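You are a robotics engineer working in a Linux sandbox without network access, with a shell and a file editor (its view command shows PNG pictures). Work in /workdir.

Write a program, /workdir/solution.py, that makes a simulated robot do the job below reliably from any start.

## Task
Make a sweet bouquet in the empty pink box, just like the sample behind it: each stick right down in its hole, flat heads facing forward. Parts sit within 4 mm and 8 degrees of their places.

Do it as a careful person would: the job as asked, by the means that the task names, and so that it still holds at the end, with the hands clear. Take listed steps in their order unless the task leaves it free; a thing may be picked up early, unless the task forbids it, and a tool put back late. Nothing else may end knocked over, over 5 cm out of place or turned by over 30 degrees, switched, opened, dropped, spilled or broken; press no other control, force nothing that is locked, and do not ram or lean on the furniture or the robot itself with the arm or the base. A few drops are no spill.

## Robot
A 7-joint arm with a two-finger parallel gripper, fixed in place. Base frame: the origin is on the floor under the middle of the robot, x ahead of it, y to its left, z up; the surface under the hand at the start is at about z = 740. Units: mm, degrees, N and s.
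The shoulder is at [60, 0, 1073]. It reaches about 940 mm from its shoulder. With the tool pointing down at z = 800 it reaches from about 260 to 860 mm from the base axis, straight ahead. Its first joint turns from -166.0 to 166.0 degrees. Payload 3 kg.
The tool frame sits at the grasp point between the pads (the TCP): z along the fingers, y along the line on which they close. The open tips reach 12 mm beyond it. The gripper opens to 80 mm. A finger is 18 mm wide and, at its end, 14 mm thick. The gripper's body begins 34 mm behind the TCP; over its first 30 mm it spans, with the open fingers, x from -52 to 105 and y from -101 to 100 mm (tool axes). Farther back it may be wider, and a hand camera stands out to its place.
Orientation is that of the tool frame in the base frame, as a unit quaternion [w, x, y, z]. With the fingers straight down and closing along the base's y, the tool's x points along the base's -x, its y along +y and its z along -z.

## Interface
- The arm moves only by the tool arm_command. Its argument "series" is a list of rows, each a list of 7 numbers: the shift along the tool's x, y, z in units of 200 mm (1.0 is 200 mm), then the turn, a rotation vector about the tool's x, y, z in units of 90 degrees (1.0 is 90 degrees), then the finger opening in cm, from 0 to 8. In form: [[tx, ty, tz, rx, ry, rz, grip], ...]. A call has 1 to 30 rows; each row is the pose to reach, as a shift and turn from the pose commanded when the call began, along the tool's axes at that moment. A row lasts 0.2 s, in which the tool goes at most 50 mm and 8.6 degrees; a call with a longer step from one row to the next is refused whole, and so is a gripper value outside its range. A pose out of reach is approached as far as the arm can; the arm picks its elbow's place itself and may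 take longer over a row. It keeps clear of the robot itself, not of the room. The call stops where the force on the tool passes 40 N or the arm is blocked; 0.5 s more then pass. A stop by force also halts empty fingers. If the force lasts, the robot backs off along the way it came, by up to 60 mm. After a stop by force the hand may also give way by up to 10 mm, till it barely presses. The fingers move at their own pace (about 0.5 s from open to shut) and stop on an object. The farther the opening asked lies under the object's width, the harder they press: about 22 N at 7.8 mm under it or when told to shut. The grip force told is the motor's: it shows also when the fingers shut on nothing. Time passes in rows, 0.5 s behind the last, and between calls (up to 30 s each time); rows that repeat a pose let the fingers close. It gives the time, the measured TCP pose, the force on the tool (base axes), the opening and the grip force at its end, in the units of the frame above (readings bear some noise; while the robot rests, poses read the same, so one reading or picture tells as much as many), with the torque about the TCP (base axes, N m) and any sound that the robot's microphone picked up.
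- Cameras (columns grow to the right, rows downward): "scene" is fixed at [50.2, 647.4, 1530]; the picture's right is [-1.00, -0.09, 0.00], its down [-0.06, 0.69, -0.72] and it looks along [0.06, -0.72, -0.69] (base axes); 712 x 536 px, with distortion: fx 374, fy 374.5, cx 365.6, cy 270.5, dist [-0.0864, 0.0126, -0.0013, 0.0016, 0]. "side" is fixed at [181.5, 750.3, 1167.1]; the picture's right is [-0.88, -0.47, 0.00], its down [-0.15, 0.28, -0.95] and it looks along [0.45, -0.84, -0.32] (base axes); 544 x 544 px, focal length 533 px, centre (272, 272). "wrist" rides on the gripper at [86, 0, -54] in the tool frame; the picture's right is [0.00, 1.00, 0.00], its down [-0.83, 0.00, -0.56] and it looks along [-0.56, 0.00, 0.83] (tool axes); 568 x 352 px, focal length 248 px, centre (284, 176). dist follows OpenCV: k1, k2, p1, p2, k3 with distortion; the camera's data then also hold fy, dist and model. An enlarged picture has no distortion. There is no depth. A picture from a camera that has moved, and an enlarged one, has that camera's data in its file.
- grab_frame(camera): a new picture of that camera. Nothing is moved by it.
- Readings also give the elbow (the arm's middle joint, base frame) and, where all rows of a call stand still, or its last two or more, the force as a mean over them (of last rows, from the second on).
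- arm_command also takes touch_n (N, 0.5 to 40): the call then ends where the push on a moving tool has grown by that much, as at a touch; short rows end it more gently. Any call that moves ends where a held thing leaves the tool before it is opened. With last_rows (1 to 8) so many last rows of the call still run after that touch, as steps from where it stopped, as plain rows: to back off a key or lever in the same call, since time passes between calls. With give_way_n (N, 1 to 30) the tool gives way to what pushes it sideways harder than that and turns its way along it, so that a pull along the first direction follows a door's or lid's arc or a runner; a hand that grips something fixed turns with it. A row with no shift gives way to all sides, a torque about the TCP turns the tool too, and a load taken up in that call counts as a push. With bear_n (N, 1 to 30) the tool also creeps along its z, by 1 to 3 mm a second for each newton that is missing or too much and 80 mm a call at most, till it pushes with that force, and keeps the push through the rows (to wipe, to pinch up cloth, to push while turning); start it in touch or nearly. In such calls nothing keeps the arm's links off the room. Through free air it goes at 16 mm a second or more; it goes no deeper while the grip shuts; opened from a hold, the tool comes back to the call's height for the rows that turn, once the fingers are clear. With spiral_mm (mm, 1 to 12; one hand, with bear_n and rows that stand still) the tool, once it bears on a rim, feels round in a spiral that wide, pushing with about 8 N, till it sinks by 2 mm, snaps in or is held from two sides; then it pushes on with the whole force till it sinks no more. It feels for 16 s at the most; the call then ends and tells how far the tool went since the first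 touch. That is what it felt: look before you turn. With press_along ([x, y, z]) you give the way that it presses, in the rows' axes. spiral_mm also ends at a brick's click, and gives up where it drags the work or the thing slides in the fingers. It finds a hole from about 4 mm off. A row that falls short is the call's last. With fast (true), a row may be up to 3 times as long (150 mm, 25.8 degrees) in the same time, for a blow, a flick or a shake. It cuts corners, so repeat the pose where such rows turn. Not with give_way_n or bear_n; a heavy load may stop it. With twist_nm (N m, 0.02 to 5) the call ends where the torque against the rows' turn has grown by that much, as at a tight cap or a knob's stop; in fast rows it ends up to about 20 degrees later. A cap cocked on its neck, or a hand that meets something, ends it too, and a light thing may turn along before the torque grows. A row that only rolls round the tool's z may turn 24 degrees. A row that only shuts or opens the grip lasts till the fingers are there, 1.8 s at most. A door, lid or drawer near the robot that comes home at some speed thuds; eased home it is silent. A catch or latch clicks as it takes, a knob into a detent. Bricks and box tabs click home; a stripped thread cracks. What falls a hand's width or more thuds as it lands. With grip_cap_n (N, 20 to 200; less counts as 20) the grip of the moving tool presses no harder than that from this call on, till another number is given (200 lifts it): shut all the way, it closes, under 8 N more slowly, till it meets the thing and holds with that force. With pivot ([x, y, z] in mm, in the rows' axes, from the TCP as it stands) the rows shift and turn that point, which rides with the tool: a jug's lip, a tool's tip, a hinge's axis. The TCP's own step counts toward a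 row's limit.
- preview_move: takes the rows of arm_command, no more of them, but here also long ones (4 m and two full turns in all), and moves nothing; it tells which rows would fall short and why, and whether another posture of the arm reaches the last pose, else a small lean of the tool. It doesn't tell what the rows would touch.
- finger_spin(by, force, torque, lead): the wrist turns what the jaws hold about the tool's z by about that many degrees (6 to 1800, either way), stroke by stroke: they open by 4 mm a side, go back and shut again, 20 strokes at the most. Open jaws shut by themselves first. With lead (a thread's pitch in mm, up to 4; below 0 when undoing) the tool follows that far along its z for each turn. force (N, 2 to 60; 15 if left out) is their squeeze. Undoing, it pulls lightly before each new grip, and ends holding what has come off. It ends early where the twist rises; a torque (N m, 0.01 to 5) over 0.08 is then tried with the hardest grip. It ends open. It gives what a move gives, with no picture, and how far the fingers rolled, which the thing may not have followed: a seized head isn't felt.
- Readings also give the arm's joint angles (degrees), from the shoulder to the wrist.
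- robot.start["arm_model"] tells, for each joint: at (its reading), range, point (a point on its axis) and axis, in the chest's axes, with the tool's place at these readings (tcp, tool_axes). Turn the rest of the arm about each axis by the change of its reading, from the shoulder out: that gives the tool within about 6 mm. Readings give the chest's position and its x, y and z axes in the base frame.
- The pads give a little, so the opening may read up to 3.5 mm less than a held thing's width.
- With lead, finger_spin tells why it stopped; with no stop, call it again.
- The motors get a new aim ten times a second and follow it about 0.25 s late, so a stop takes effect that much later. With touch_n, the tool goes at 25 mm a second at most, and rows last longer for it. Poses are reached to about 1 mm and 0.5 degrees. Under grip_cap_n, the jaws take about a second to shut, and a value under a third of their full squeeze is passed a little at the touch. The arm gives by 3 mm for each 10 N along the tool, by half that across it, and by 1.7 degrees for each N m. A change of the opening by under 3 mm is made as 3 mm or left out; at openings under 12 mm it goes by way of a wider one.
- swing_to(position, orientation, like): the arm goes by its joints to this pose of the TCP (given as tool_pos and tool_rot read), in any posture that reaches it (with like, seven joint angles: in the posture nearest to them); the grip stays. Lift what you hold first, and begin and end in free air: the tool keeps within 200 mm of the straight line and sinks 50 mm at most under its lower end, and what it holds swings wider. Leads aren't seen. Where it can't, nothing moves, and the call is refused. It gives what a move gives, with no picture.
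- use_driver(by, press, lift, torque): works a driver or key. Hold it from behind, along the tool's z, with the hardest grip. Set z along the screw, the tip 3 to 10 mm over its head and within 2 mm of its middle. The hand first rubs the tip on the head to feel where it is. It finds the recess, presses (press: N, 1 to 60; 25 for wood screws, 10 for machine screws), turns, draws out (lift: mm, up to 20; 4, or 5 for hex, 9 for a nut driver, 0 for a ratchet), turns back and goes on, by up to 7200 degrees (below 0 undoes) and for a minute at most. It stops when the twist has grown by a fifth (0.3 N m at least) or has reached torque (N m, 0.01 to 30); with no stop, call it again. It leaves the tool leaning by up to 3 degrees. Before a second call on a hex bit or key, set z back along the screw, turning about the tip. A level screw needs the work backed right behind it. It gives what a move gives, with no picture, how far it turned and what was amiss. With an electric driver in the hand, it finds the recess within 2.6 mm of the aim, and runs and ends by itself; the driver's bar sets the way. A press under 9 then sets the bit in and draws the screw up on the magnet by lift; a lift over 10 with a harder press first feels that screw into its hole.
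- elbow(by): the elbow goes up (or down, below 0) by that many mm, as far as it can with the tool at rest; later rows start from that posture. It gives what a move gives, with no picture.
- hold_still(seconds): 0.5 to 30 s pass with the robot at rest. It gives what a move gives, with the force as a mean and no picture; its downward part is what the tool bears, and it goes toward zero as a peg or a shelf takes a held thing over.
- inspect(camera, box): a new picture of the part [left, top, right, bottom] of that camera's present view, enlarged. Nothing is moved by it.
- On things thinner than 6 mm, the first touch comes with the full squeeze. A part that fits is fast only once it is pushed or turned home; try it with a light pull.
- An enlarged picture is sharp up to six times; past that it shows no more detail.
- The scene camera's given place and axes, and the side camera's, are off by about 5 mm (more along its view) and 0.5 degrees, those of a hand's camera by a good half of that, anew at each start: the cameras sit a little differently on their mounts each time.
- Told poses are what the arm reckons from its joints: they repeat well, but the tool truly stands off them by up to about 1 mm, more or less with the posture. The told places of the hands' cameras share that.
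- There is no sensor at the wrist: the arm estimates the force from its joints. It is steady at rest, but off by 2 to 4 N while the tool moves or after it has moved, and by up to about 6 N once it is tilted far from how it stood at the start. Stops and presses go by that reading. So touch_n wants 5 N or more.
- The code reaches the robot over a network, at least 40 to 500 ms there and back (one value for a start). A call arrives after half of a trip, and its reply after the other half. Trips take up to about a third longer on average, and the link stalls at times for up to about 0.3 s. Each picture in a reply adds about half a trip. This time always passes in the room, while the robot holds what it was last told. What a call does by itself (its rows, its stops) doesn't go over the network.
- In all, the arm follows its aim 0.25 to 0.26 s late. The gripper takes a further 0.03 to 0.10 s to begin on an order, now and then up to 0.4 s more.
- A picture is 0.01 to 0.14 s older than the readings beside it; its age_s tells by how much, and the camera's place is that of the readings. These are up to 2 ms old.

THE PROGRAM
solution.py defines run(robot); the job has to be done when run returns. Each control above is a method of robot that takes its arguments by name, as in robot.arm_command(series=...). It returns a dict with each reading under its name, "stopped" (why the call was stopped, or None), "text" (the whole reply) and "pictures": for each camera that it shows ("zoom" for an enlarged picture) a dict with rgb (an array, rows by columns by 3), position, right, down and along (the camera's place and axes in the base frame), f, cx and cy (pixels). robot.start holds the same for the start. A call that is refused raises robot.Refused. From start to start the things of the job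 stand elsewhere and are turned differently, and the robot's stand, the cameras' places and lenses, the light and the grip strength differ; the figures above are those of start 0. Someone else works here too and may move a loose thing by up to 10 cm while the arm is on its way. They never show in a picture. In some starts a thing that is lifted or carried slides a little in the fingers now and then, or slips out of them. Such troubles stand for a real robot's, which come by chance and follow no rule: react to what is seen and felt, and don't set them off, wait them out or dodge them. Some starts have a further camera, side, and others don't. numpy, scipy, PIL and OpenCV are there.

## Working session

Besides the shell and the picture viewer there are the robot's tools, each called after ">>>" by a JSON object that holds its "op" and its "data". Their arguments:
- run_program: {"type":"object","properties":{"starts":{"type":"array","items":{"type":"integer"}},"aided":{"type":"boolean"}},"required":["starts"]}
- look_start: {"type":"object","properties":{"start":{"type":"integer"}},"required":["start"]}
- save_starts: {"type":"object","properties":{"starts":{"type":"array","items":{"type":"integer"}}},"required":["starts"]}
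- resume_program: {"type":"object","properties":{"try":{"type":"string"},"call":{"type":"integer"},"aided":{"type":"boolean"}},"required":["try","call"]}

Start 0 reads:
time: 0.0
tool_pos: [355.1, -331.0, 1067.0]
tool_rot: [0.0, 0.0, 1.0, 0.0]
contact_force: [0.0, 0.0, 0.0]
ft_torque: [0.0, 0.0, 0.0]
gripper_width: 79.9
grasp_force: 0.1
joint angles: [3.4, -26.7, -47.8, 137.5, -21.9, 63.0, -30.8]
elbow: [-28.0, -66.0, 1380.0]
chest position: [-0.0, 0.0, 1073.0]
chest axes: [[1.0, 0.0, 0.0], [0.0, 1.0, 0.0], [0.0, 0.0, 1.0]]
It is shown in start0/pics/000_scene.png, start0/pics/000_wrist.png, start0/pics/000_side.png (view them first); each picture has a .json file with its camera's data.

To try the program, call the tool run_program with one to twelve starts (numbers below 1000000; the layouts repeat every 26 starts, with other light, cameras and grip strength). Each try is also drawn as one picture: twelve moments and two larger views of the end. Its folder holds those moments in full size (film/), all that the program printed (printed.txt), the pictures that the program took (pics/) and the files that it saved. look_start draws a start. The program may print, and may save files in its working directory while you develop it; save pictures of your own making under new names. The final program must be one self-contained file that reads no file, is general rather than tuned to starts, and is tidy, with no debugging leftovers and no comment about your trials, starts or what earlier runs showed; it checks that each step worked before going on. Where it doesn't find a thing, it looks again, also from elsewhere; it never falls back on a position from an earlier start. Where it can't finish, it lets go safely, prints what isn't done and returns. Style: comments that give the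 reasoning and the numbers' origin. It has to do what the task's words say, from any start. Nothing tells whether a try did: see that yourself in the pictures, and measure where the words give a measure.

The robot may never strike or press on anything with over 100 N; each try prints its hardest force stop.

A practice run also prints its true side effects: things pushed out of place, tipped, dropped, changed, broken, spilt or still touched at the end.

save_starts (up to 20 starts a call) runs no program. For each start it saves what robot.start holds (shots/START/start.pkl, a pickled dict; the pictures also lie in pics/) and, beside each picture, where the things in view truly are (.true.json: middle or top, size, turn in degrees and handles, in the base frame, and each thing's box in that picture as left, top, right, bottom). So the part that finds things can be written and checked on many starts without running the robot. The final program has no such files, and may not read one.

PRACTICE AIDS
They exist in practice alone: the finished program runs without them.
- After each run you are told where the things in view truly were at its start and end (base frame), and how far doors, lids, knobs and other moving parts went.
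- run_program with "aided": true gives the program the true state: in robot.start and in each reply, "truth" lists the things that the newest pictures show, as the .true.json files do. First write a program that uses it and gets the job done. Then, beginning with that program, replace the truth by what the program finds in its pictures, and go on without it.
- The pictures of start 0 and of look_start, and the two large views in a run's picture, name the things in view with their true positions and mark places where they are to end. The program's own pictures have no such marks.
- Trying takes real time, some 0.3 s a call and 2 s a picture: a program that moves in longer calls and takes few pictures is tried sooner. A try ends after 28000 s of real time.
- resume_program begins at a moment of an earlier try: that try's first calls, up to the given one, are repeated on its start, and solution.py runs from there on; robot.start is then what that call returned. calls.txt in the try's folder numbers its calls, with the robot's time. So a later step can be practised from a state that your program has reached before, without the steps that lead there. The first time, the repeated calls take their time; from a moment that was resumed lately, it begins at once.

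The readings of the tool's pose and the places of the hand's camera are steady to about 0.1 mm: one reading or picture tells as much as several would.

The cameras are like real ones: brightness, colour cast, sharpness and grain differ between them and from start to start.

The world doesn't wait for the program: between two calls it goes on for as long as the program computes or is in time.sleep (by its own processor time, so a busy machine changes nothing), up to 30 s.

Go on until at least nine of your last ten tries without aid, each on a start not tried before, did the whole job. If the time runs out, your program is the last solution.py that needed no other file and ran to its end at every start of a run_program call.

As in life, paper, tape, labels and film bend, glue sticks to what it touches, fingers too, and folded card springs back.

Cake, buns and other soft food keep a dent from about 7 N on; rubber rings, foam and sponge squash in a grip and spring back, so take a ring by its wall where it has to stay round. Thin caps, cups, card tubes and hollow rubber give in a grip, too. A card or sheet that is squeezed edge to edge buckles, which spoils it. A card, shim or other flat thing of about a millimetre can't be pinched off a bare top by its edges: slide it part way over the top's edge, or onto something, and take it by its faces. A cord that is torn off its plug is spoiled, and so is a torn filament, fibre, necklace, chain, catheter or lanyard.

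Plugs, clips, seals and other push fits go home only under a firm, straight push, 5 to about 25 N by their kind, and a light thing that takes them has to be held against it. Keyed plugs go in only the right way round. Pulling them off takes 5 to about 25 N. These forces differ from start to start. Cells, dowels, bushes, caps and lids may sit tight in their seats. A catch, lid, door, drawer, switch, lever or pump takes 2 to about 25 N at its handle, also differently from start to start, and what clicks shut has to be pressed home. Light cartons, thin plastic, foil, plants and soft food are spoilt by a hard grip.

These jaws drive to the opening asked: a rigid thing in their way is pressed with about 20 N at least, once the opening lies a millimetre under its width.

```bash
cd /workdir; ls -laR . | head -50; cat start0/pics/*.json; nproc; python3 -c "import cv2, scipy, numpy; print(cv2.__version__, scipy.__version__, numpy.__version__)"
```

```text
.:
total 16
drwxr-xr-x  4 agent agent 4096 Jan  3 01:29 .
drwxr-xr-x 22 root  root  4096 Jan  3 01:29 ..
drwxr-xr-x  2 agent agent 4096 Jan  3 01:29 pics
drwxr-xr-x  3 agent agent 4096 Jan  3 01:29 start0

./pics:
total 8
drwxr-xr-x 2 agent agent 4096 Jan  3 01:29 .
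drwxr-xr-x 4 agent agent 4096 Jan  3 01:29 ..

./start0:
total 12
drwxr-xr-x 3 agent agent 4096 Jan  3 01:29 .
drwxr-xr-x 4 agent agent 4096 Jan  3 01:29 ..
drwxr-xr-x 2 agent agent 4096 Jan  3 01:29 pics

./start0/pics:
total 1120
drwxr-xr-x 2 agent agent   4096 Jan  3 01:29 .
drwxr-xr-x 3 agent agent   4096 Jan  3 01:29 ..
-rw-r--r-- 1 agent agent    274 Jan  1  1970 000_scene.json
-rw-r--r-- 1 agent agent 471165 Jan  1  1970 000_scene.png
-rw-r--r-- 1 agent agent    197 Jan  1  1970 000_side.json
-rw-r--r-- 1 agent agent 384553 Jan  1  1970 000_side.png
-rw-r--r-- 1 agent agent    195 Jan  1  1970 000_wrist.json
-rw-r--r-- 1 agent agent 262621 Jan  1  1970 000_wrist.png
{"position": [50.2, 647.4, 1530.0], "right": [-0.9964, -0.085, 0.0], "down": [-0.0587, 0.6874, -0.7239], "along": [0.0616, -0.7213, -0.6899], "f": 374.0, "cx": 365.6, "cy": 270.5, "fy": 374.5, "dist": [-0.0864, 0.0126, -0.0013, 0.0016, 0], "model": "radial", "age_s": 0.092}{"position": [181.5, 750.3, 1167.1], "right": [-0.8809, -0.4734, 0.0], "down": [-0.1495, 0.2782, -0.9488], "along": [0.4492, -0.8358, -0.3158], "f": 533.4, "cx": 272.0, "cy": 272.0, "age_s": 0.089}{"position": [269.3, -331.4, 1121.2], "right": [0.0002, 1.0, -0.0004], "down": [0.8274, 0.0001, 0.5616], "along": [0.5616, -0.0005, -0.8274], "f": 248.0, "cx": 284.0, "cy": 176.0, "age_s": 0.026}2
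4.12.0 1.16.1 2.3.5
```

View /workdir/start0/pics/000_scene.png

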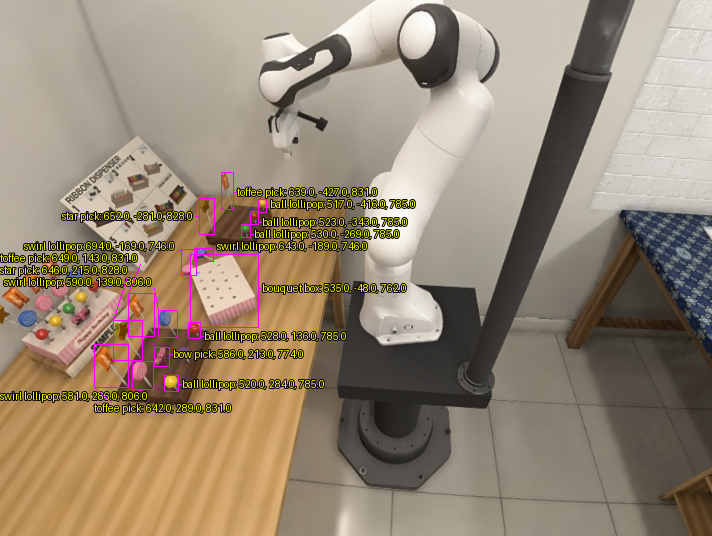

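View /workdir/start0/pics/000_wrist.png

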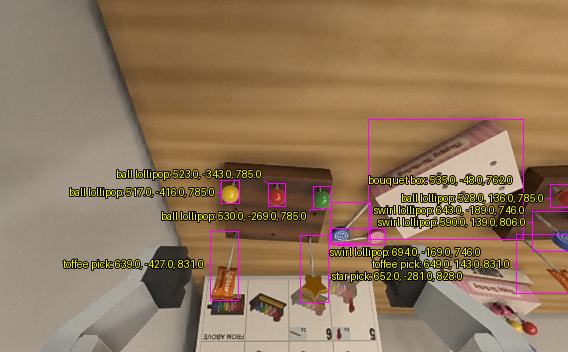

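View /workdir/start0/pics/000_side.png

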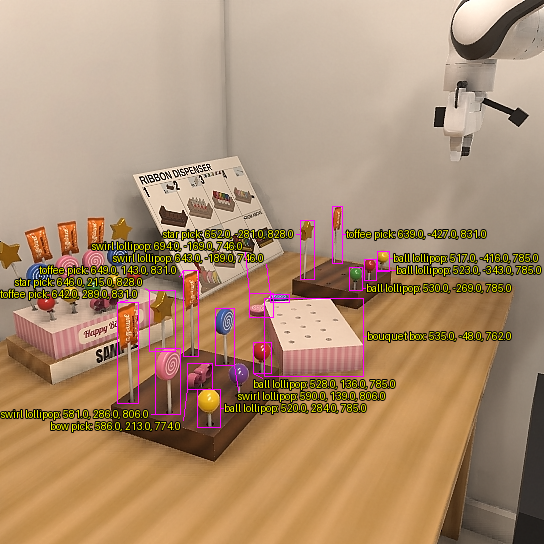

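>>> {"op": "save_starts", "data": {"starts": [0,1,2,3,4,5,6,7,8,9,10,11,12,13,14,15,16,17,18,19]}}

```text
shots/0: start.pkl, pics/000_scene.true.json, pics/000_wrist.true.json, pics/000_side.true.json
shots/1: start.pkl, pics/000_scene.true.json, pics/000_wrist.true.json, pics/000_side.true.json
shots/2: start.pkl, pics/000_scene.true.json, pics/000_wrist.true.json, pics/000_side.true.json
shots/3: start.pkl, pics/000_scene.true.json, pics/000_wrist.true.json, pics/000_side.true.json
shots/4: start.pkl, pics/000_scene.true.json, pics/000_wrist.true.json, pics/000_side.true.json
shots/5: start.pkl, pics/000_scene.true.json, pics/000_wrist.true.json, pics/000_side.true.json
shots/6: start.pkl, pics/000_scene.true.json, pics/000_wrist.true.json, pics/000_side.true.json
shots/7: start.pkl, pics/000_scene.true.json, pics/000_wrist.true.json, pics/000_side.true.json
shots/8: start.pkl, pics/000_scene.true.json, pics/000_wrist.true.json, pics/000_side.true.json
shots/9: start.pkl, pics/000_scene.true.json, pics/000_wrist.true.json, pics/000_side.true.json
shots/10: start.pkl, pics/000_scene.true.json, pics/000_wrist.true.json, pics/000_side.true.json
shots/11: start.pkl, pics/000_scene.true.json, pics/000_wrist.true.json, pics/000_side.true.json
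shots/12: start.pkl, pics/000_scene.true.json, pics/000_wrist.true.json, pics/000_side.true.json
shots/13: start.pkl, pics/000_scene.true.json, pics/000_wrist.true.json, pics/000_side.true.json
shots/14: start.pkl, pics/000_scene.true.json, pics/000_wrist.true.json, pics/000_side.true.json
shots/15: start.pkl, pics/000_scene.true.json, pics/000_wrist.true.json, pics/000_side.true.json
shots/16: start.pkl, pics/000_scene.true.json, pics/000_wrist.true.json, pics/000_side.true.json
shots/17: start.pkl, pics/000_scene.true.json, pics/000_wrist.true.json, pics/000_side.true.json
shots/18: start.pkl, pics/000_scene.true.json, pics/000_wrist.true.json, pics/000_side.true.json
shots/19: start.pkl, pics/000_scene.true.json, pics/000_wrist.true.json, pics/000_side.true.json
```

>>> {"op": "look_start", "data": {"start": 1}}

```text
time: 0.0
tool_pos: [441.2, 328.6, 1071.3]
tool_rot: [0.0, 0.0, 1.0, 0.0]
contact_force: [0.0, 0.0, 0.0]
ft_torque: [0.0, 0.0, 0.0]
gripper_width: 79.9
grasp_force: 0.0
joint angles: [39.5, -7.4, 1.3, 127.2, 0.2, 60.3, 40.6]
elbow: [89.9, 27.0, 1397.0]
chest position: [-0.1, 0.1, 1073.2]
chest axes: [[1.0, 0.0, 0.0], [0.0, 1.0, 0.0], [0.0, 0.0, 1.0]]
pictures: runs/002_start1/pics/000_scene.png, runs/002_start1/pics/000_wrist.png, runs/002_start1/pics/000_side.png
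```

```bash
cd /workdir; ls -R shots/0 runs; cat shots/0/pics/000_scene.true.json; echo; python3 -c "
import pickle
d=pickle.load(open('shots/0/start.pkl','rb'))
for k,v in d.items():
    if k=='pictures':
        for c,p in v.items(): print(c,{a:(b if a!='rgb' else b.shape) for a,b in p.items()})
    else: print(k,':',v)
"
```

```text
runs:
002_start1

runs/002_start1:
pics

runs/002_start1/pics:
000_scene.json
000_scene.png
000_side.json
000_side.png
000_wrist.json
000_wrist.png

shots/0:
pics
start.pkl

shots/0/pics:
000_scene.json
000_scene.png
000_scene.true.json
000_side.json
000_side.png
000_side.true.json
000_wrist.json
000_wrist.png
000_wrist.true.json
{"time_s": 0.0, "things": [{"name": "bouquet box", "centre": [535.0, -48.0, 762.0], "size": [210.0, 132.0, 45.0], "yaw": -53.0, "tilt": 0, "foot_top_z": [740.0, 785.0], "box": [190, 254, 258, 327]}, {"name": "ball lollipop", "centre": [520.0, 284.0, 785.0], "size": [27.0, 27.0, 78.0], "yaw": -87.0, "tilt": 1, "foot_top_z": [746.0, 824.0], "box": [164, 375, 178, 391]}, {"name": "ball lollipop", "centre": [528.0, 136.0, 785.0], "size": [27.0, 27.0, 78.0], "yaw": -87.0, "tilt": 1, "foot_top_z": [746.0, 824.0], "box": [188, 322, 200, 338]}, {"name": "swirl lollipop", "centre": [581.0, 286.0, 806.0], "size": [40.0, 12.0, 120.0], "yaw": -87.0, "tilt": 1, "foot_top_z": [746.0, 866.0], "box": [132, 361, 153, 389]}, {"name": "bow pick", "centre": [586.0, 213.0, 774.0], "size": [45.0, 16.0, 56.0], "yaw": -87.0, "tilt": 0, "foot_top_z": [746.0, 802.0], "box": [154, 347, 169, 366]}, {"name": "swirl lollipop", "centre": [590.0, 139.0, 806.0], "size": [40.0, 12.0, 120.0], "yaw": -87.0, "tilt": 1, "foot_top_z": [746.0, 866.0], "box": [158, 310, 177, 337]}, {"name": "toffee pick", "centre": [642.0, 289.0, 831.0], "size": [33.0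, 14.0, 170.0], "yaw": -87.0, "tilt": 2, "foot_top_z": [746.0, 916.0], "box": [94, 344, 128, 387]}, {"name": "star pick", "centre": [646.0, 215.0, 828.0], "size": [46.0, 12.0, 164.0], "yaw": -87.0, "tilt": 2, "foot_top_z": [745.0, 911.0], "box": [113, 320, 142, 360]}, {"name": "toffee pick", "centre": [649.0, 143.0, 831.0], "size": [33.0, 14.0, 170.0], "yaw": -87.0, "tilt": 2, "foot_top_z": [746.0, 916.0], "box": [128, 293, 154, 336]}, {"name": "ball lollipop", "centre": [530.0, -269.0, 785.0], "size": [27.0, 27.0, 78.0], "yaw": -95.0, "tilt": 1, "foot_top_z": [746.0, 824.0], "box": [241, 224, 250, 237]}, {"name": "ball lollipop", "centre": [523.0, -343.0, 785.0], "size": [27.0, 27.0, 78.0], "yaw": -95.0, "tilt": 1, "foot_top_z": [746.0, 824.0], "box": [250, 211, 258, 224]}, {"name": "ball lollipop", "centre": [517.0, -416.0, 785.0], "size": [27.0, 27.0, 78.0], "yaw": -95.0, "tilt": 1, "foot_top_z": [746.0, 824.0], "box": [258, 199, 266, 212]}, {"name": "swirl lollipop", "centre": [643.0, -189.0, 746.0], "size": [40.0, 12.0, 120.0], "yaw": 62.0, "tilt": 90, "foot_top_z": [740.0, 752.0], "box": [194, 248, 213, 261]}, {"name": "swirl lollipop", "centre": [694.0, -169.0, 746.0], "size": [40.0, 12.0, 120.0], "yaw": -169.0, "tilt": 90, "foot_top_z": [740.0, 752.0], "box": [181, 249, 196, 275]}, {"name": "star pick", "centre": [652.0, -281.0, 828.0], "size": [46.0, 12.0, 164.0], "yaw": -95.0, "tilt": 2, "foot_top_z": [745.0, 911.0], "box": [199, 198, 214, 234]}, {"name": "toffee pick", "centre": [639.0, -427.0, 831.0], "size": [33.0, 14.0, 170.0], "yaw": -95.0, "tilt": 2, "foot_top_z": [746.0, 916.0], "box": [221, 172, 233, 209]}]}
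stopped : None
text : time: 0.0
tool_pos: [355.1, -331.0, 1067.0]
tool_rot: [0.0, 0.0, 1.0, 0.0]
contact_force: [0.0, 0.0, 0.0]
ft_torque: [0.0, 0.0, 0.0]
gripper_width: 79.9
grasp_force: 0.1
joint angles: [3.4, -26.7, -47.8, 137.5, -21.9, 63.0, -30.8]
elbow: [-28.0, -66.0, 1380.0]
chest position: [-0.0, 0.0, 1073.0]
chest axes: [[1.0, 0.0, 0.0], [0.0, 1.0, 0.0], [0.0, 0.0, 1.0]]
time : 0.0
tool_pos : [355.1, -331.0, 1067.0]
tool_rot : [0.0, 0.0, 1.0, 0.0]
contact_force : [0.0, 0.0, 0.0]
ft_torque : [0.0, 0.0, 0.0]
gripper_width : 79.9
grasp_force : 0.1
joint angles : [3.4, -26.7, -47.8, 137.5, -21.9, 63.0, -30.8]
elbow : [-28.0, -66.0, 1380.0]
chest position : [-0.0, 0.0, 1073.0]
chest axes : [[1.0, 0.0, 0.0], [0.0, 1.0, 0.0], [0.0, 0.0, 1.0]]
scene {'position': array([  50.2,  647.4, 1530. ]), 'right': array([-0.9964, -0.085 ,  0.    ]), 'down': array([-0.0587,  0.6874, -0.7239]), 'along': array([ 0.0616, -0.7213, -0.6899]), 'f': 374.0, 'cx': 365.6, 'cy': 270.5, 'fy': 374.5, 'dist': array([-0.0864,  0.0126, -0.0013,  0.0016,  0.    ]), 'model': 'radial', 'age_s': 0.092, 'rgb': (536, 712, 3)}
wrist {'position': array([ 269.3, -331.4, 1121.2]), 'right': array([ 2.e-04,  1.e+00, -4.e-04]), 'down': array([8.274e-01, 1.000e-04, 5.616e-01]), 'along': array([ 5.616e-01, -5.000e-04, -8.274e-01]), 'f': 248.0, 'cx': 284.0, 'cy': 176.0, 'age_s': 0.026, 'rgb': (352, 568, 3)}
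side {'position': array([ 181.5,  750.3, 1167.1]), 'right': array([-0.8809, -0.4734,  0.    ]), 'down': array([-0.1495,  0.2782, -0.9488]), 'along': array([ 0.4492, -0.8358, -0.3158]), 'f': 533.4, 'cx': 272.0, 'cy': 272.0, 'age_s': 0.089, 'rgb': (544, 544, 3)}
arm_model : {'at': [3.4, -26.67, -47.77, 137.46, -21.93, 62.95, -30.76], 'range': [[-164.0, 164.0], [-99.0, 99.0], [-164.0, 164.0], [6.0, 174.0], [-164.0, 164.0], [-33.0, 179.0], [-209.0, 119.0]], 'point': [[60.0, 0.0, 0.0], [60.0, 0.0, 0.0], [-81.6, -8.4, 282.4], [-28.5, -66.5, 307.3], [279.5, -285.8, 200.9], [279.5, -285.8, 200.9], [355.1, -330.9, 94.0]], 'axis': [[0.0, 0.0, 1.0], [-0.0594, 0.9982, 0.0], [-0.448, -0.0266, 0.8936], [0.6206, 0.7102, 0.3324], [0.7652, -0.456, -0.4545], [0.5118, 0.8591, -0.0003], [0.0001, -0.0004, -1.0]], 'slides': [False, False, False, False, False, False, False], 'tcp': [355.1, -330.9, -6.0], 'tool_axes': [[-1.0, 0.0004, -0.0001], [0.0004, 1.0, -0.0004], [0.0001, -0.0004, -1.0]]}
```

>>> {"op": "save_starts", "data": {"starts": [20,21,22,23,24,25,26,27,28,29,30,31,32,33,34,35,36,37,38,39]}}

```text
shots/20: start.pkl, pics/000_scene.true.json, pics/000_wrist.true.json, pics/000_side.true.json
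shots/21: start.pkl, pics/000_scene.true.json, pics/000_wrist.true.json, pics/000_side.true.json
shots/22: start.pkl, pics/000_scene.true.json, pics/000_wrist.true.json, pics/000_side.true.json
shots/23: start.pkl, pics/000_scene.true.json, pics/000_wrist.true.json, pics/000_side.true.json
shots/24: start.pkl, pics/000_scene.true.json, pics/000_wrist.true.json, pics/000_side.true.json
shots/25: start.pkl, pics/000_scene.true.json, pics/000_wrist.true.json, pics/000_side.true.json
shots/26: start.pkl, pics/000_scene.true.json, pics/000_wrist.true.json, pics/000_side.true.json
shots/27: start.pkl, pics/000_scene.true.json, pics/000_wrist.true.json, pics/000_side.true.json
shots/28: start.pkl, pics/000_scene.true.json, pics/000_wrist.true.json, pics/000_side.true.json
shots/29: start.pkl, pics/000_scene.true.json, pics/000_wrist.true.json, pics/000_side.true.json
shots/30: start.pkl, pics/000_scene.true.json, pics/000_wrist.true.json, pics/000_side.true.json
shots/31: start.pkl, pics/000_scene.true.json, pics/000_wrist.true.json, pics/000_side.true.json
shots/32: start.pkl, pics/000_scene.true.json, pics/000_wrist.true.json, pics/000_side.true.json
shots/33: start.pkl, pics/000_scene.true.json, pics/000_wrist.true.json, pics/000_side.true.json
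shots/34: start.pkl, pics/000_scene.true.json, pics/000_wrist.true.json, pics/000_side.true.json
shots/35: start.pkl, pics/000_scene.true.json, pics/000_wrist.true.json, pics/000_side.true.json
shots/36: start.pkl, pics/000_scene.true.json, pics/000_wrist.true.json, pics/000_side.true.json
shots/37: start.pkl, pics/000_scene.true.json, pics/000_wrist.true.json, pics/000_side.true.json
shots/38: start.pkl, pics/000_scene.true.json, pics/000_wrist.true.json, pics/000_side.true.json
shots/39: start.pkl, pics/000_scene.true.json, pics/000_wrist.true.json, pics/000_side.true.json
```

View /workdir/runs/002_start1/pics/000_scene.png

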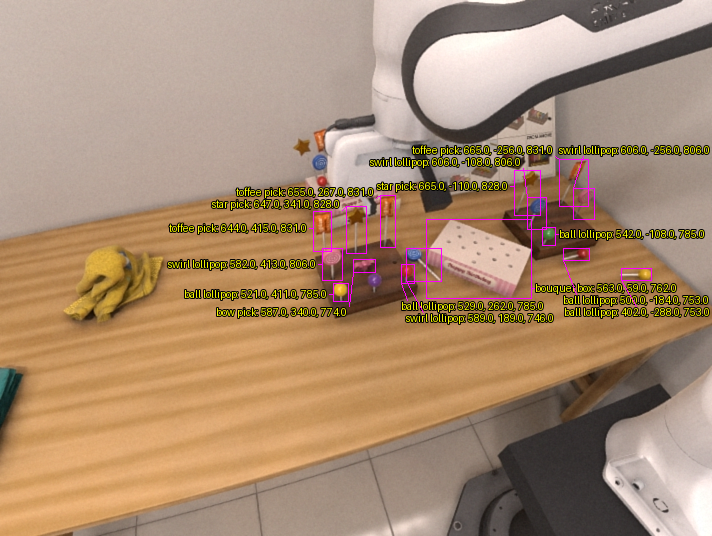

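View /workdir/runs/002_start1/pics/000_side.png

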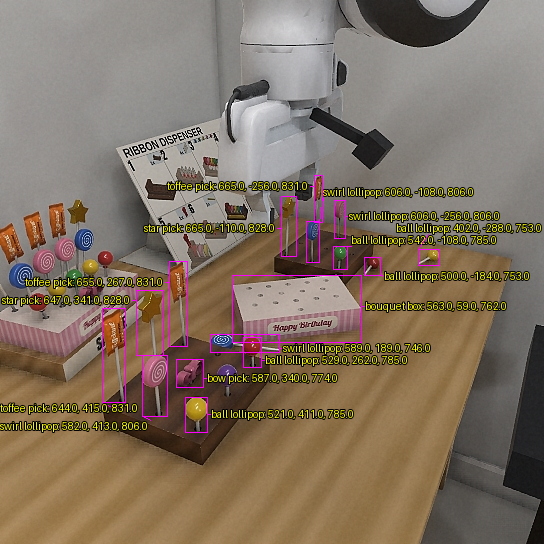

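```bash
cd /workdir; cat > tab.py <<'E'
import json,glob,pickle,sys
for s in range(0,28):
    d=pickle.load(open(f'shots/{s}/start.pkl','rb'))
    th={}
    for f in glob.glob(f'shots/{s}/pics/*.true.json'):
        for t in json.load(open(f))['things']:
            th[(t['name'],tuple(t['centre']))]=t
    print('==',s,list(d['pictures']),d['tool_pos'],d['chest position'],'scene',d['pictures']['scene']['position'], d['pictures']['scene']['f'], d['pictures']['wrist']['f'],d['pictures']['wrist']['rgb'].shape, len(th))
    for k,t in sorted(th.items()):
        if t['tilt']>10 or 'box' in t['name'] or not any(w in t['name'] for w in ('lolli','pick')):
            print('    ',t['name'],t['centre'],t['size'],t['yaw'],t['tilt'],t['foot_top_z'],{a:b for a,b in t.items() if a not in ('name','centre','size','yaw','tilt','foot_top_z','box')})
E
python3 tab.py
```

```text
== 0 ['scene', 'wrist', 'side'] [355.1, -331.0, 1067.0] [-0.0, 0.0, 1073.0] scene [  50.2  647.4 1530. ] 374.0 248.0 (352, 568, 3) 16
     bouquet box [535.0, -48.0, 762.0] [210.0, 132.0, 45.0] -53.0 0 [740.0, 785.0] {}
     swirl lollipop [643.0, -189.0, 746.0] [40.0, 12.0, 120.0] 62.0 90 [740.0, 752.0] {}
     swirl lollipop [694.0, -169.0, 746.0] [40.0, 12.0, 120.0] -169.0 90 [740.0, 752.0] {}
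== 1 ['scene', 'wrist', 'side'] [441.2, 328.6, 1071.3] [-0.1, 0.1, 1073.2] scene [  52.3  499.3 1369.8] 363.6 248.0 (352, 568, 3) 16
     ball lollipop [402.0, -288.0, 753.0] [27.0, 27.0, 78.0] -16.0 90 [736.0, 770.0] {}
     ball lollipop [500.0, -184.0, 753.0] [27.0, 27.0, 78.0] 2.0 90 [736.0, 770.0] {}
     bouquet box [563.0, 59.0, 762.0] [210.0, 132.0, 45.0] -139.0 0 [740.0, 785.0] {}
     swirl lollipop [589.0, 189.0, 746.0] [40.0, 12.0, 120.0] -74.0 90 [740.0, 752.0] {}
== 2 ['scene', 'wrist', 'side'] [356.0, 329.6, 1088.3] [0.0, -0.1, 1072.9] scene [ 401.   498.2 1369.5] 416.8 248.0 (352, 568, 3) 16
     ball lollipop [417.0, -237.0, 749.0] [27.0, 27.0, 78.0] -10.0 79 [726.0, 772.0] {}
     bouquet box [646.0, 58.0, 762.0] [210.0, 132.0, 45.0] 79.0 0 [740.0, 785.0] {}
     swirl lollipop [667.0, 488.0, 746.0] [40.0, 12.0, 120.0] 72.0 90 [740.0, 752.0] {}
     toffee pick [552.0, 322.0, 810.0] [33.0, 14.0, 170.0] 117.0 91 [801.0, 818.0] {}
     toffee pick [690.0, 245.0, 747.0] [33.0, 14.0, 170.0] 121.0 90 [740.0, 754.0] {}
     toffee pick [709.0, -354.0, 747.0] [33.0, 14.0, 170.0] 127.0 90 [740.0, 754.0] {}
== 3 ['scene', 'wrist', 'side'] [235.8, 418.6, 1094.1] [-0.0, 0.1, 1073.2] scene [ 223.4  502.6 1514.1] 365.0 248.0 (352, 568, 3) 16
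     ball lollipop [535.0, 90.0, 753.0] [27.0, 27.0, 78.0] 32.0 90 [736.0, 770.0] {}
     bouquet box [478.0, 373.0, 762.0] [210.0, 132.0, 45.0] -135.0 0 [740.0, 785.0] {}
     swirl lollipop [776.0, 224.0, 782.0] [40.0, 12.0, 120.0] -130.0 90 [776.0, 788.0] {}
     swirl lollipop [786.0, 389.0, 746.0] [40.0, 12.0, 120.0] -176.0 90 [740.0, 752.0] {}
     toffee pick [813.0, 274.0, 747.0] [33.0, 14.0, 170.0] -4.0 90 [740.0, 754.0] {}
== 4 ['scene', 'wrist', 'side'] [558.5, 10.8, 1103.8] [0.0, 0.1, 1073.0] scene [  52.2  499.3 1522. ] 380.9 248.0 (352, 568, 3) 16
     ball lollipop [464.0, -147.0, 753.0] [27.0, 27.0, 78.0] -117.0 90 [736.0, 770.0] {}
     bouquet box [614.0, 73.0, 762.0] [210.0, 132.0, 45.0] 130.0 0 [740.0, 785.0] {}
     swirl lollipop [684.0, -286.0, 746.0] [40.0, 12.0, 120.0] 83.0 90 [740.0, 752.0] {}
     toffee pick [742.0, 260.0, 747.0] [33.0, 14.0, 170.0] -147.0 90 [740.0, 754.0] {}
     toffee pick [791.0, -17.0, 747.0] [33.0, 14.0, 170.0] 14.0 90 [740.0, 754.0] {}
== 5 ['scene', 'wrist', 'side'] [377.5, 372.5, 1084.4] [-0.1, 0.1, 1072.7] scene [ 400.1  500.2 1368.9] 304.0 248.0 (352, 568, 3) 16
     ball lollipop [632.0, 216.0, 753.0] [27.0, 27.0, 78.0] -144.0 90 [736.0, 770.0] {}
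     ball lollipop [734.0, 209.0, 753.0] [27.0, 27.0, 78.0] 135.0 90 [736.0, 770.0] {}
     bouquet box [494.0, 572.0, 762.0] [210.0, 132.0, 45.0] -123.0 0 [740.0, 785.0] {}
     swirl lollipop [746.0, 452.0, 746.0] [40.0, 12.0, 120.0] -23.0 90 [740.0, 752.0] {}
== 6 ['scene', 'wrist', 'side'] [441.0, 73.5, 1048.9] [-0.1, -0.1, 1073.0] scene [ 221.7  500.6 1529.4] 299.9 248.0 (352, 568, 3) 16
     ball lollipop [763.0, 64.0, 753.0] [27.0, 27.0, 78.0] -143.0 90 [736.0, 770.0] {}
     bouquet box [484.0, 383.0, 762.0] [210.0, 132.0, 45.0] 54.0 0 [740.0, 785.0] {}
     swirl lollipop [347.0, 620.0, 806.0] [40.0, 12.0, 120.0] 123.0 115 [774.0, 838.0] {}
     swirl lollipop [760.0, 291.0, 746.0] [40.0, 12.0, 120.0] -137.0 90 [740.0, 752.0] {}
== 7 ['scene', 'wrist', 'side'] [243.7, 483.6, 1060.0] [0.0, 0.0, 1073.0] scene [ 400.1  500.  1521. ] 367.4 248.0 (352, 568, 3) 16
     ball lollipop [600.0, 179.0, 749.0] [27.0, 27.0, 78.0] -154.0 79 [726.0, 772.0] {}
     ball lollipop [686.0, 147.0, 753.0] [27.0, 27.0, 78.0] -149.0 90 [736.0, 770.0] {}
     bouquet box [433.0, 447.0, 762.0] [210.0, 132.0, 45.0] -35.0 0 [740.0, 785.0] {}
     toffee pick [133.0, 764.0, 747.0] [33.0, 14.0, 170.0] 137.0 90 [740.0, 754.0] {}
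     toffee pick [380.0, 651.0, 747.0] [33.0, 14.0, 170.0] 157.0 90 [740.0, 754.0] {}
== 8 ['scene', 'wrist', 'side'] [501.0, 216.9, 1041.3] [0.1, 0.0, 1073.0] scene [ 220.5  648.3 1369.3] 291.6 248.0 (352, 568, 3) 16
     ball lollipop [744.0, 183.0, 753.0] [27.0, 27.0, 78.0] -105.0 90 [736.0, 770.0] {}
     bouquet box [493.0, 525.0, 762.0] [210.0, 132.0, 45.0] -133.0 0 [740.0, 785.0] {}
     swirl lollipop [362.0, 643.0, 782.0] [40.0, 12.0, 120.0] -166.0 90 [776.0, 788.0] {}
     swirl lollipop [630.0, 473.0, 746.0] [40.0, 12.0, 120.0] 128.0 90 [740.0, 752.0] {}
     toffee pick [457.0, 680.0, 747.0] [33.0, 14.0, 170.0] 138.0 90 [740.0, 754.0] {}
== 9 ['scene', 'wrist', 'side'] [459.9, 154.1, 1043.2] [-0.2, 0.1, 1072.9] scene [ 221.5  649.1 1529.3] 395.5 248.0 (352, 568, 3) 16
     bouquet box [591.0, 391.0, 762.0] [210.0, 132.0, 45.0] 83.0 0 [740.0, 785.0] {}
     swirl lollipop [515.0, 611.0, 782.0] [40.0, 12.0, 120.0] -107.0 90 [776.0, 788.0] {}
     swirl lollipop [834.0, 296.0, 746.0] [40.0, 12.0, 120.0] 63.0 90 [740.0, 752.0] {}
     toffee pick [587.0, 569.0, 747.0] [33.0, 14.0, 170.0] 84.0 90 [740.0, 754.0] {}
     toffee pick [850.0, 342.0, 747.0] [33.0, 14.0, 170.0] 80.0 90 [740.0, 754.0] {}
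== 10 ['scene', 'wrist', 'side'] [381.6, -92.4, 1097.3] [-0.1, -0.1, 1072.9] scene [ 219.9  647.6 1529.8] 351.3 248.0 (352, 568, 3) 16
     ball lollipop [504.0, -407.0, 753.0] [27.0, 27.0, 78.0] 5.0 90 [736.0, 770.0] {}
     bouquet box [563.0, -26.0, 762.0] [210.0, 132.0, 45.0] -137.0 0 [740.0, 785.0] {}
== 11 ['scene', 'wrist', 'side'] [424.1, -10.9, 1040.9] [0.1, 0.1, 1073.0] scene [  51.7  499.4 1521.5] 390.0 248.0 (352, 568, 3) 16
     ball lollipop [662.0, 35.0, 753.0] [27.0, 27.0, 78.0] -55.0 90 [736.0, 770.0] {}
     bouquet box [550.0, 359.0, 762.0] [210.0, 132.0, 45.0] 63.0 0 [740.0, 785.0] {}
     swirl lollipop [637.0, 308.0, 746.0] [40.0, 12.0, 120.0] 149.0 90 [740.0, 752.0] {}
     swirl lollipop [895.0, 162.0, 753.0] [40.0, 12.0, 120.0] -46.0 80 [722.0, 783.0] {}
     toffee pick [491.0, 557.0, 747.0] [33.0, 14.0, 170.0] -174.0 90 [740.0, 754.0] {}
     toffee pick [881.0, 176.0, 747.0] [33.0, 14.0, 170.0] -175.0 90 [740.0, 754.0] {}
== 12 ['scene', 'wrist', 'side'] [388.6, -289.8, 1115.4] [-0.1, -0.0, 1073.1] scene [ 401.   497.6 1362.2] 342.1 248.0 (352, 568, 3) 16
     ball lollipop [501.0, -483.0, 753.0] [27.0, 27.0, 78.0] -14.0 90 [736.0, 770.0] {}
     bouquet box [663.0, -102.0, 762.0] [210.0, 132.0, 45.0] -86.0 0 [740.0, 785.0] {}
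     toffee pick [698.0, -466.0, 747.0] [33.0, 14.0, 170.0] 159.0 90 [740.0, 754.0] {}
     toffee pick [874.0, 318.0, 747.0] [33.0, 14.0, 170.0] -88.0 90 [740.0, 754.0] {}
== 13 ['scene', 'wrist', 'side'] [384.1, -234.2, 1138.0] [0.1, -0.2, 1073.1] scene [ 221.1  497.4 1371.2] 367.4 248.0 (352, 568, 3) 16
     ball lollipop [384.0, -378.0, 753.0] [27.0, 27.0, 78.0] -87.0 90 [736.0, 770.0] {}
     bouquet box [633.0, -122.0, 762.0] [210.0, 132.0, 45.0] -113.0 0 [740.0, 785.0] {}
     swirl lollipop [580.0, 330.0, 746.0] [40.0, 12.0, 120.0] -61.0 90 [740.0, 752.0] {}
     swirl lollipop [651.0, -540.0, 746.0] [40.0, 12.0, 120.0] 106.0 90 [740.0, 752.0] {}
     swirl lollipop [698.0, -339.0, 774.0] [40.0, 12.0, 120.0] 31.0 57 [724.0, 824.0] {}
     toffee pick [761.0, -364.0, 747.0] [33.0, 14.0, 170.0] 6.0 90 [740.0, 754.0] {}
== 14 ['scene', 'wrist', 'side'] [532.5, 4.1, 1109.7] [-0.0, -0.1, 1073.0] scene [  51.3  648.  1529.8] 403.8 248.0 (352, 568, 3) 16
     bouquet box [606.0, -21.0, 762.0] [210.0, 132.0, 45.0] -86.0 0 [740.0, 785.0] {}
     toffee pick [707.0, 95.0, 747.0] [33.0, 14.0, 170.0] -85.0 90 [740.0, 754.0] {}
     toffee pick [817.0, -276.0, 747.0] [33.0, 14.0, 170.0] 2.0 90 [740.0, 754.0] {}
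== 15 ['scene', 'wrist', 'side'] [384.4, 110.5, 1059.9] [0.0, 0.0, 1073.0] scene [  52.5  649.8 1369.9] 307.0 248.0 (352, 568, 3) 16
     ball lollipop [635.0, 143.0, 753.0] [27.0, 27.0, 78.0] 75.0 90 [736.0, 770.0] {}
     bouquet box [433.0, 459.0, 762.0] [210.0, 132.0, 45.0] -173.0 0 [740.0, 785.0] {}
     toffee pick [807.0, 346.0, 747.0] [33.0, 14.0, 170.0] 96.0 90 [740.0, 754.0] {}
== 16 ['scene', 'wrist', 'side'] [500.8, 191.8, 1052.1] [0.1, 0.1, 1073.1] scene [  52.   648.8 1529.8] 397.1 248.0 (352, 568, 3) 16
     ball lollipop [403.0, -387.0, 753.0] [27.0, 27.0, 78.0] 128.0 90 [736.0, 770.0] {}
     bouquet box [554.0, -103.0, 762.0] [210.0, 132.0, 45.0] 149.0 0 [740.0, 785.0] {}
     swirl lollipop [576.0, -503.0, 746.0] [40.0, 12.0, 120.0] 150.0 90 [740.0, 752.0] {}
     swirl lollipop [614.0, 405.0, 746.0] [40.0, 12.0, 120.0] 138.0 90 [740.0, 752.0] {}
== 17 ['scene', 'wrist', 'side'] [346.3, 337.2, 1150.7] [0.0, -0.1, 1072.9] scene [ 221.   648.9 1529.2] 414.4 248.0 (352, 568, 3) 16
     ball lollipop [760.0, 82.0, 753.0] [27.0, 27.0, 78.0] 174.0 90 [736.0, 770.0] {}
     bouquet box [538.0, 408.0, 762.0] [210.0, 132.0, 45.0] 58.0 0 [740.0, 785.0] {}
     swirl lollipop [499.0, 621.0, 746.0] [40.0, 12.0, 120.0] 46.0 90 [740.0, 752.0] {}
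== 18 ['scene', 'wrist', 'side'] [427.9, -94.4, 1102.6] [-0.1, 0.0, 1072.8] scene [ 401.5  648.  1529.9] 417.4 248.0 (352, 568, 3) 16
     ball lollipop [374.0, -312.0, 758.0] [27.0, 27.0, 78.0] 17.0 103 [731.0, 784.0] {}
     ball lollipop [507.0, -388.0, 753.0] [27.0, 27.0, 78.0] -169.0 90 [736.0, 770.0] {}
     bouquet box [626.0, -42.0, 762.0] [210.0, 132.0, 45.0] 141.0 0 [740.0, 785.0] {}
     toffee pick [681.0, -403.0, 783.0] [33.0, 14.0, 170.0] -148.0 90 [776.0, 790.0] {}
== 19 ['scene', 'wrist', 'side'] [475.2, 97.6, 1042.1] [-0.0, 0.0, 1073.0] scene [  52.   648.1 1522.4] 383.0 248.0 (352, 568, 3) 16
     ball lollipop [431.0, -406.0, 753.0] [27.0, 27.0, 78.0] -121.0 90 [736.0, 770.0] {}
     ball lollipop [488.0, -308.0, 753.0] [27.0, 27.0, 78.0] 148.0 90 [734.0, 772.0] {}
     bouquet box [650.0, -74.0, 762.0] [210.0, 132.0, 45.0] 86.0 0 [740.0, 785.0] {}
     swirl lollipop [657.0, 111.0, 782.0] [40.0, 12.0, 120.0] 155.0 90 [776.0, 788.0] {}
     swirl lollipop [763.0, -334.0, 746.0] [40.0, 12.0, 120.0] -22.0 90 [740.0, 752.0] {}
     toffee pick [711.0, -440.0, 747.0] [33.0, 14.0, 170.0] 129.0 90 [740.0, 754.0] {}
     toffee pick [727.0, 162.0, 747.0] [33.0, 14.0, 170.0] -3.0 90 [740.0, 754.0] {}
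== 20 ['scene', 'wrist', 'side'] [346.5, 354.8, 1084.0] [-0.1, 0.2, 1072.9] scene [ 401.3  500.4 1369.1] 291.6 248.0 (352, 568, 3) 16
     ball lollipop [795.0, 91.0, 753.0] [27.0, 27.0, 78.0] -120.0 90 [736.0, 770.0] {}
     bouquet box [500.0, 413.0, 762.0] [210.0, 132.0, 45.0] 119.0 0 [740.0, 785.0] {}
     toffee pick [506.0, 698.0, 747.0] [33.0, 14.0, 170.0] 63.0 90 [740.0, 754.0] {}
== 21 ['scene', 'wrist', 'side'] [32.9, 375.4, 1056.5] [0.1, -0.1, 1073.1] scene [ 399.3  648.5 1369.3] 333.2 248.0 (352, 568, 3) 16
     ball lollipop [530.0, 247.0, 753.0] [27.0, 27.0, 78.0] 32.0 90 [736.0, 770.0] {}
     ball lollipop [647.0, 167.0, 753.0] [27.0, 27.0, 78.0] -101.0 90 [736.0, 770.0] {}
     bouquet box [444.0, 527.0, 762.0] [210.0, 132.0, 45.0] -111.0 0 [740.0, 785.0] {}
     swirl lollipop [507.0, 433.0, 746.0] [40.0, 12.0, 120.0] -46.0 90 [740.0, 752.0] {}
     swirl lollipop [685.0, 279.0, 782.0] [40.0, 12.0, 120.0] -3.0 90 [776.0, 788.0] {}
     toffee pick [334.0, 717.0, 747.0] [33.0, 14.0, 170.0] 156.0 90 [740.0, 754.0] {}
     toffee pick [702.0, 520.0, 747.0] [33.0, 14.0, 170.0] 51.0 90 [740.0, 754.0] {}
== 22 ['scene', 'wrist', 'side'] [553.2, 67.3, 1106.7] [0.1, 0.1, 1073.2] scene [ 221.5  498.6 1521.7] 337.7 248.0 (352, 568, 3) 16
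     ball lollipop [495.0, -452.0, 753.0] [27.0, 27.0, 78.0] 11.0 90 [736.0, 770.0] {}
     ball lollipop [499.0, -378.0, 753.0] [27.0, 27.0, 78.0] 178.0 90 [734.0, 772.0] {}
     bouquet box [589.0, -137.0, 762.0] [210.0, 132.0, 45.0] 165.0 0 [740.0, 785.0] {}
     toffee pick [696.0, -513.0, 747.0] [33.0, 14.0, 170.0] 87.0 90 [740.0, 754.0] {}
== 23 ['scene', 'wrist', 'side'] [403.9, 377.8, 1142.7] [-0.0, -0.1, 1072.9] scene [  52.1 -497.7 1530.7] 360.9 248.0 (352, 568, 3) 16
     ball lollipop [750.0, 91.0, 753.0] [27.0, 27.0, 78.0] 85.0 90 [736.0, 770.0] {}
     bouquet box [529.0, 431.0, 762.0] [210.0, 132.0, 45.0] -36.0 0 [740.0, 785.0] {}
     swirl lollipop [628.0, 361.0, 746.0] [40.0, 12.0, 120.0] -45.0 90 [740.0, 752.0] {}
     toffee pick [789.0, 434.0, 747.0] [33.0, 14.0, 170.0] -109.0 90 [740.0, 754.0] {}
== 24 ['scene', 'wrist', 'side'] [190.2, 520.1, 1071.4] [-0.0, 0.1, 1072.9] scene [ 220.9  649.2 1361.3] 345.1 248.0 (352, 568, 3) 16
     ball lollipop [612.0, 147.0, 753.0] [27.0, 27.0, 78.0] -81.0 90 [736.0, 770.0] {}
     ball lollipop [732.0, 126.0, 753.0] [27.0, 27.0, 78.0] -91.0 90 [736.0, 770.0] {}
     bouquet box [482.0, 453.0, 762.0] [210.0, 132.0, 45.0] -166.0 0 [740.0, 785.0] {}
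     bow pick [253.0, 775.0, 748.0] [45.0, 16.0, 56.0] 55.0 79 [733.0, 762.0] {}
     swirl lollipop [749.0, 456.0, 746.0] [40.0, 12.0, 120.0] -137.0 90 [740.0, 752.0] {}
     toffee pick [297.0, 806.0, 745.0] [33.0, 14.0, 170.0] 88.0 88 [735.0, 756.0] {}
     toffee pick [752.0, 197.0, 763.0] [33.0, 14.0, 170.0] -68.0 103 [737.0, 790.0] {}
== 25 ['scene', 'wrist', 'side'] [262.5, 494.5, 1138.0] [-0.1, -0.1, 1073.0] scene [ 221.3  650.3 1529.1] 375.7 248.0 (352, 568, 3) 16
     ball lollipop [554.0, 140.0, 753.0] [27.0, 27.0, 78.0] -76.0 90 [736.0, 770.0] {}
     ball lollipop [712.0, 125.0, 753.0] [27.0, 27.0, 78.0] -69.0 90 [736.0, 770.0] {}
     bouquet box [481.0, 434.0, 762.0] [210.0, 132.0, 45.0] 163.0 0 [740.0, 785.0] {}
     toffee pick [822.0, 400.0, 747.0] [33.0, 14.0, 170.0] -135.0 90 [740.0, 754.0] {}
== 26 ['scene', 'wrist', 'side'] [377.4, 138.3, 1097.3] [-0.0, 0.0, 1073.0] scene [ 399.4  497.8 1369.7] 418.3 248.0 (352, 568, 3) 16
     bouquet box [535.0, -47.0, 762.0] [210.0, 132.0, 45.0] -53.0 0 [740.0, 785.0] {}
     swirl lollipop [644.0, -189.0, 746.0] [40.0, 12.0, 120.0] 62.0 90 [740.0, 752.0] {}
     swirl lollipop [694.0, -168.0, 746.0] [40.0, 12.0, 120.0] -169.0 90 [740.0, 752.0] {}
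== 27 ['scene', 'wrist', 'side'] [557.5, -24.0, 1077.5] [-0.1, -0.1, 1073.0] scene [ 221.6  647.8 1530.2] 366.1 248.0 (352, 568, 3) 16
     ball lollipop [402.0, -288.0, 753.0] [27.0, 27.0, 78.0] -16.0 90 [736.0, 770.0] {}
     ball lollipop [500.0, -184.0, 753.0] [27.0, 27.0, 78.0] 2.0 90 [736.0, 770.0] {}
     bouquet box [563.0, 59.0, 762.0] [210.0, 132.0, 45.0] -139.0 0 [740.0, 785.0] {}
     swirl lollipop [589.0, 189.0, 746.0] [40.0, 12.0, 120.0] -74.0 90 [740.0, 752.0] {}
```

```bash
cd /workdir; cat > mont.py <<'E'
import pickle,sys,cv2,numpy as np
cam=sys.argv[1]; ss=[int(a) for a in sys.argv[3:]]
ims=[]
for s in ss:
    d=pickle.load(open(f'shots/{s}/start.pkl','rb'))
    im=d['pictures'][cam]['rgb'][:,:,::-1].copy()
    cv2.putText(im,str(s),(5,25),0,0.9,(0,0,255),2)
    ims.append(im)
n=3
while len(ims)%n: ims.append(np.zeros_like(ims[0]))
cv2.imwrite(sys.argv[2],np.vstack([np.hstack(ims[i:i+n]) for i in range(0,len(ims),n)]))
E
mkdir -p v; python3 mont.py side v/a.png 2 3 4 5 6 7;  python3 mont.py scene v/b.png 2 3 4 5 6 7
```

```text
(no output)
```

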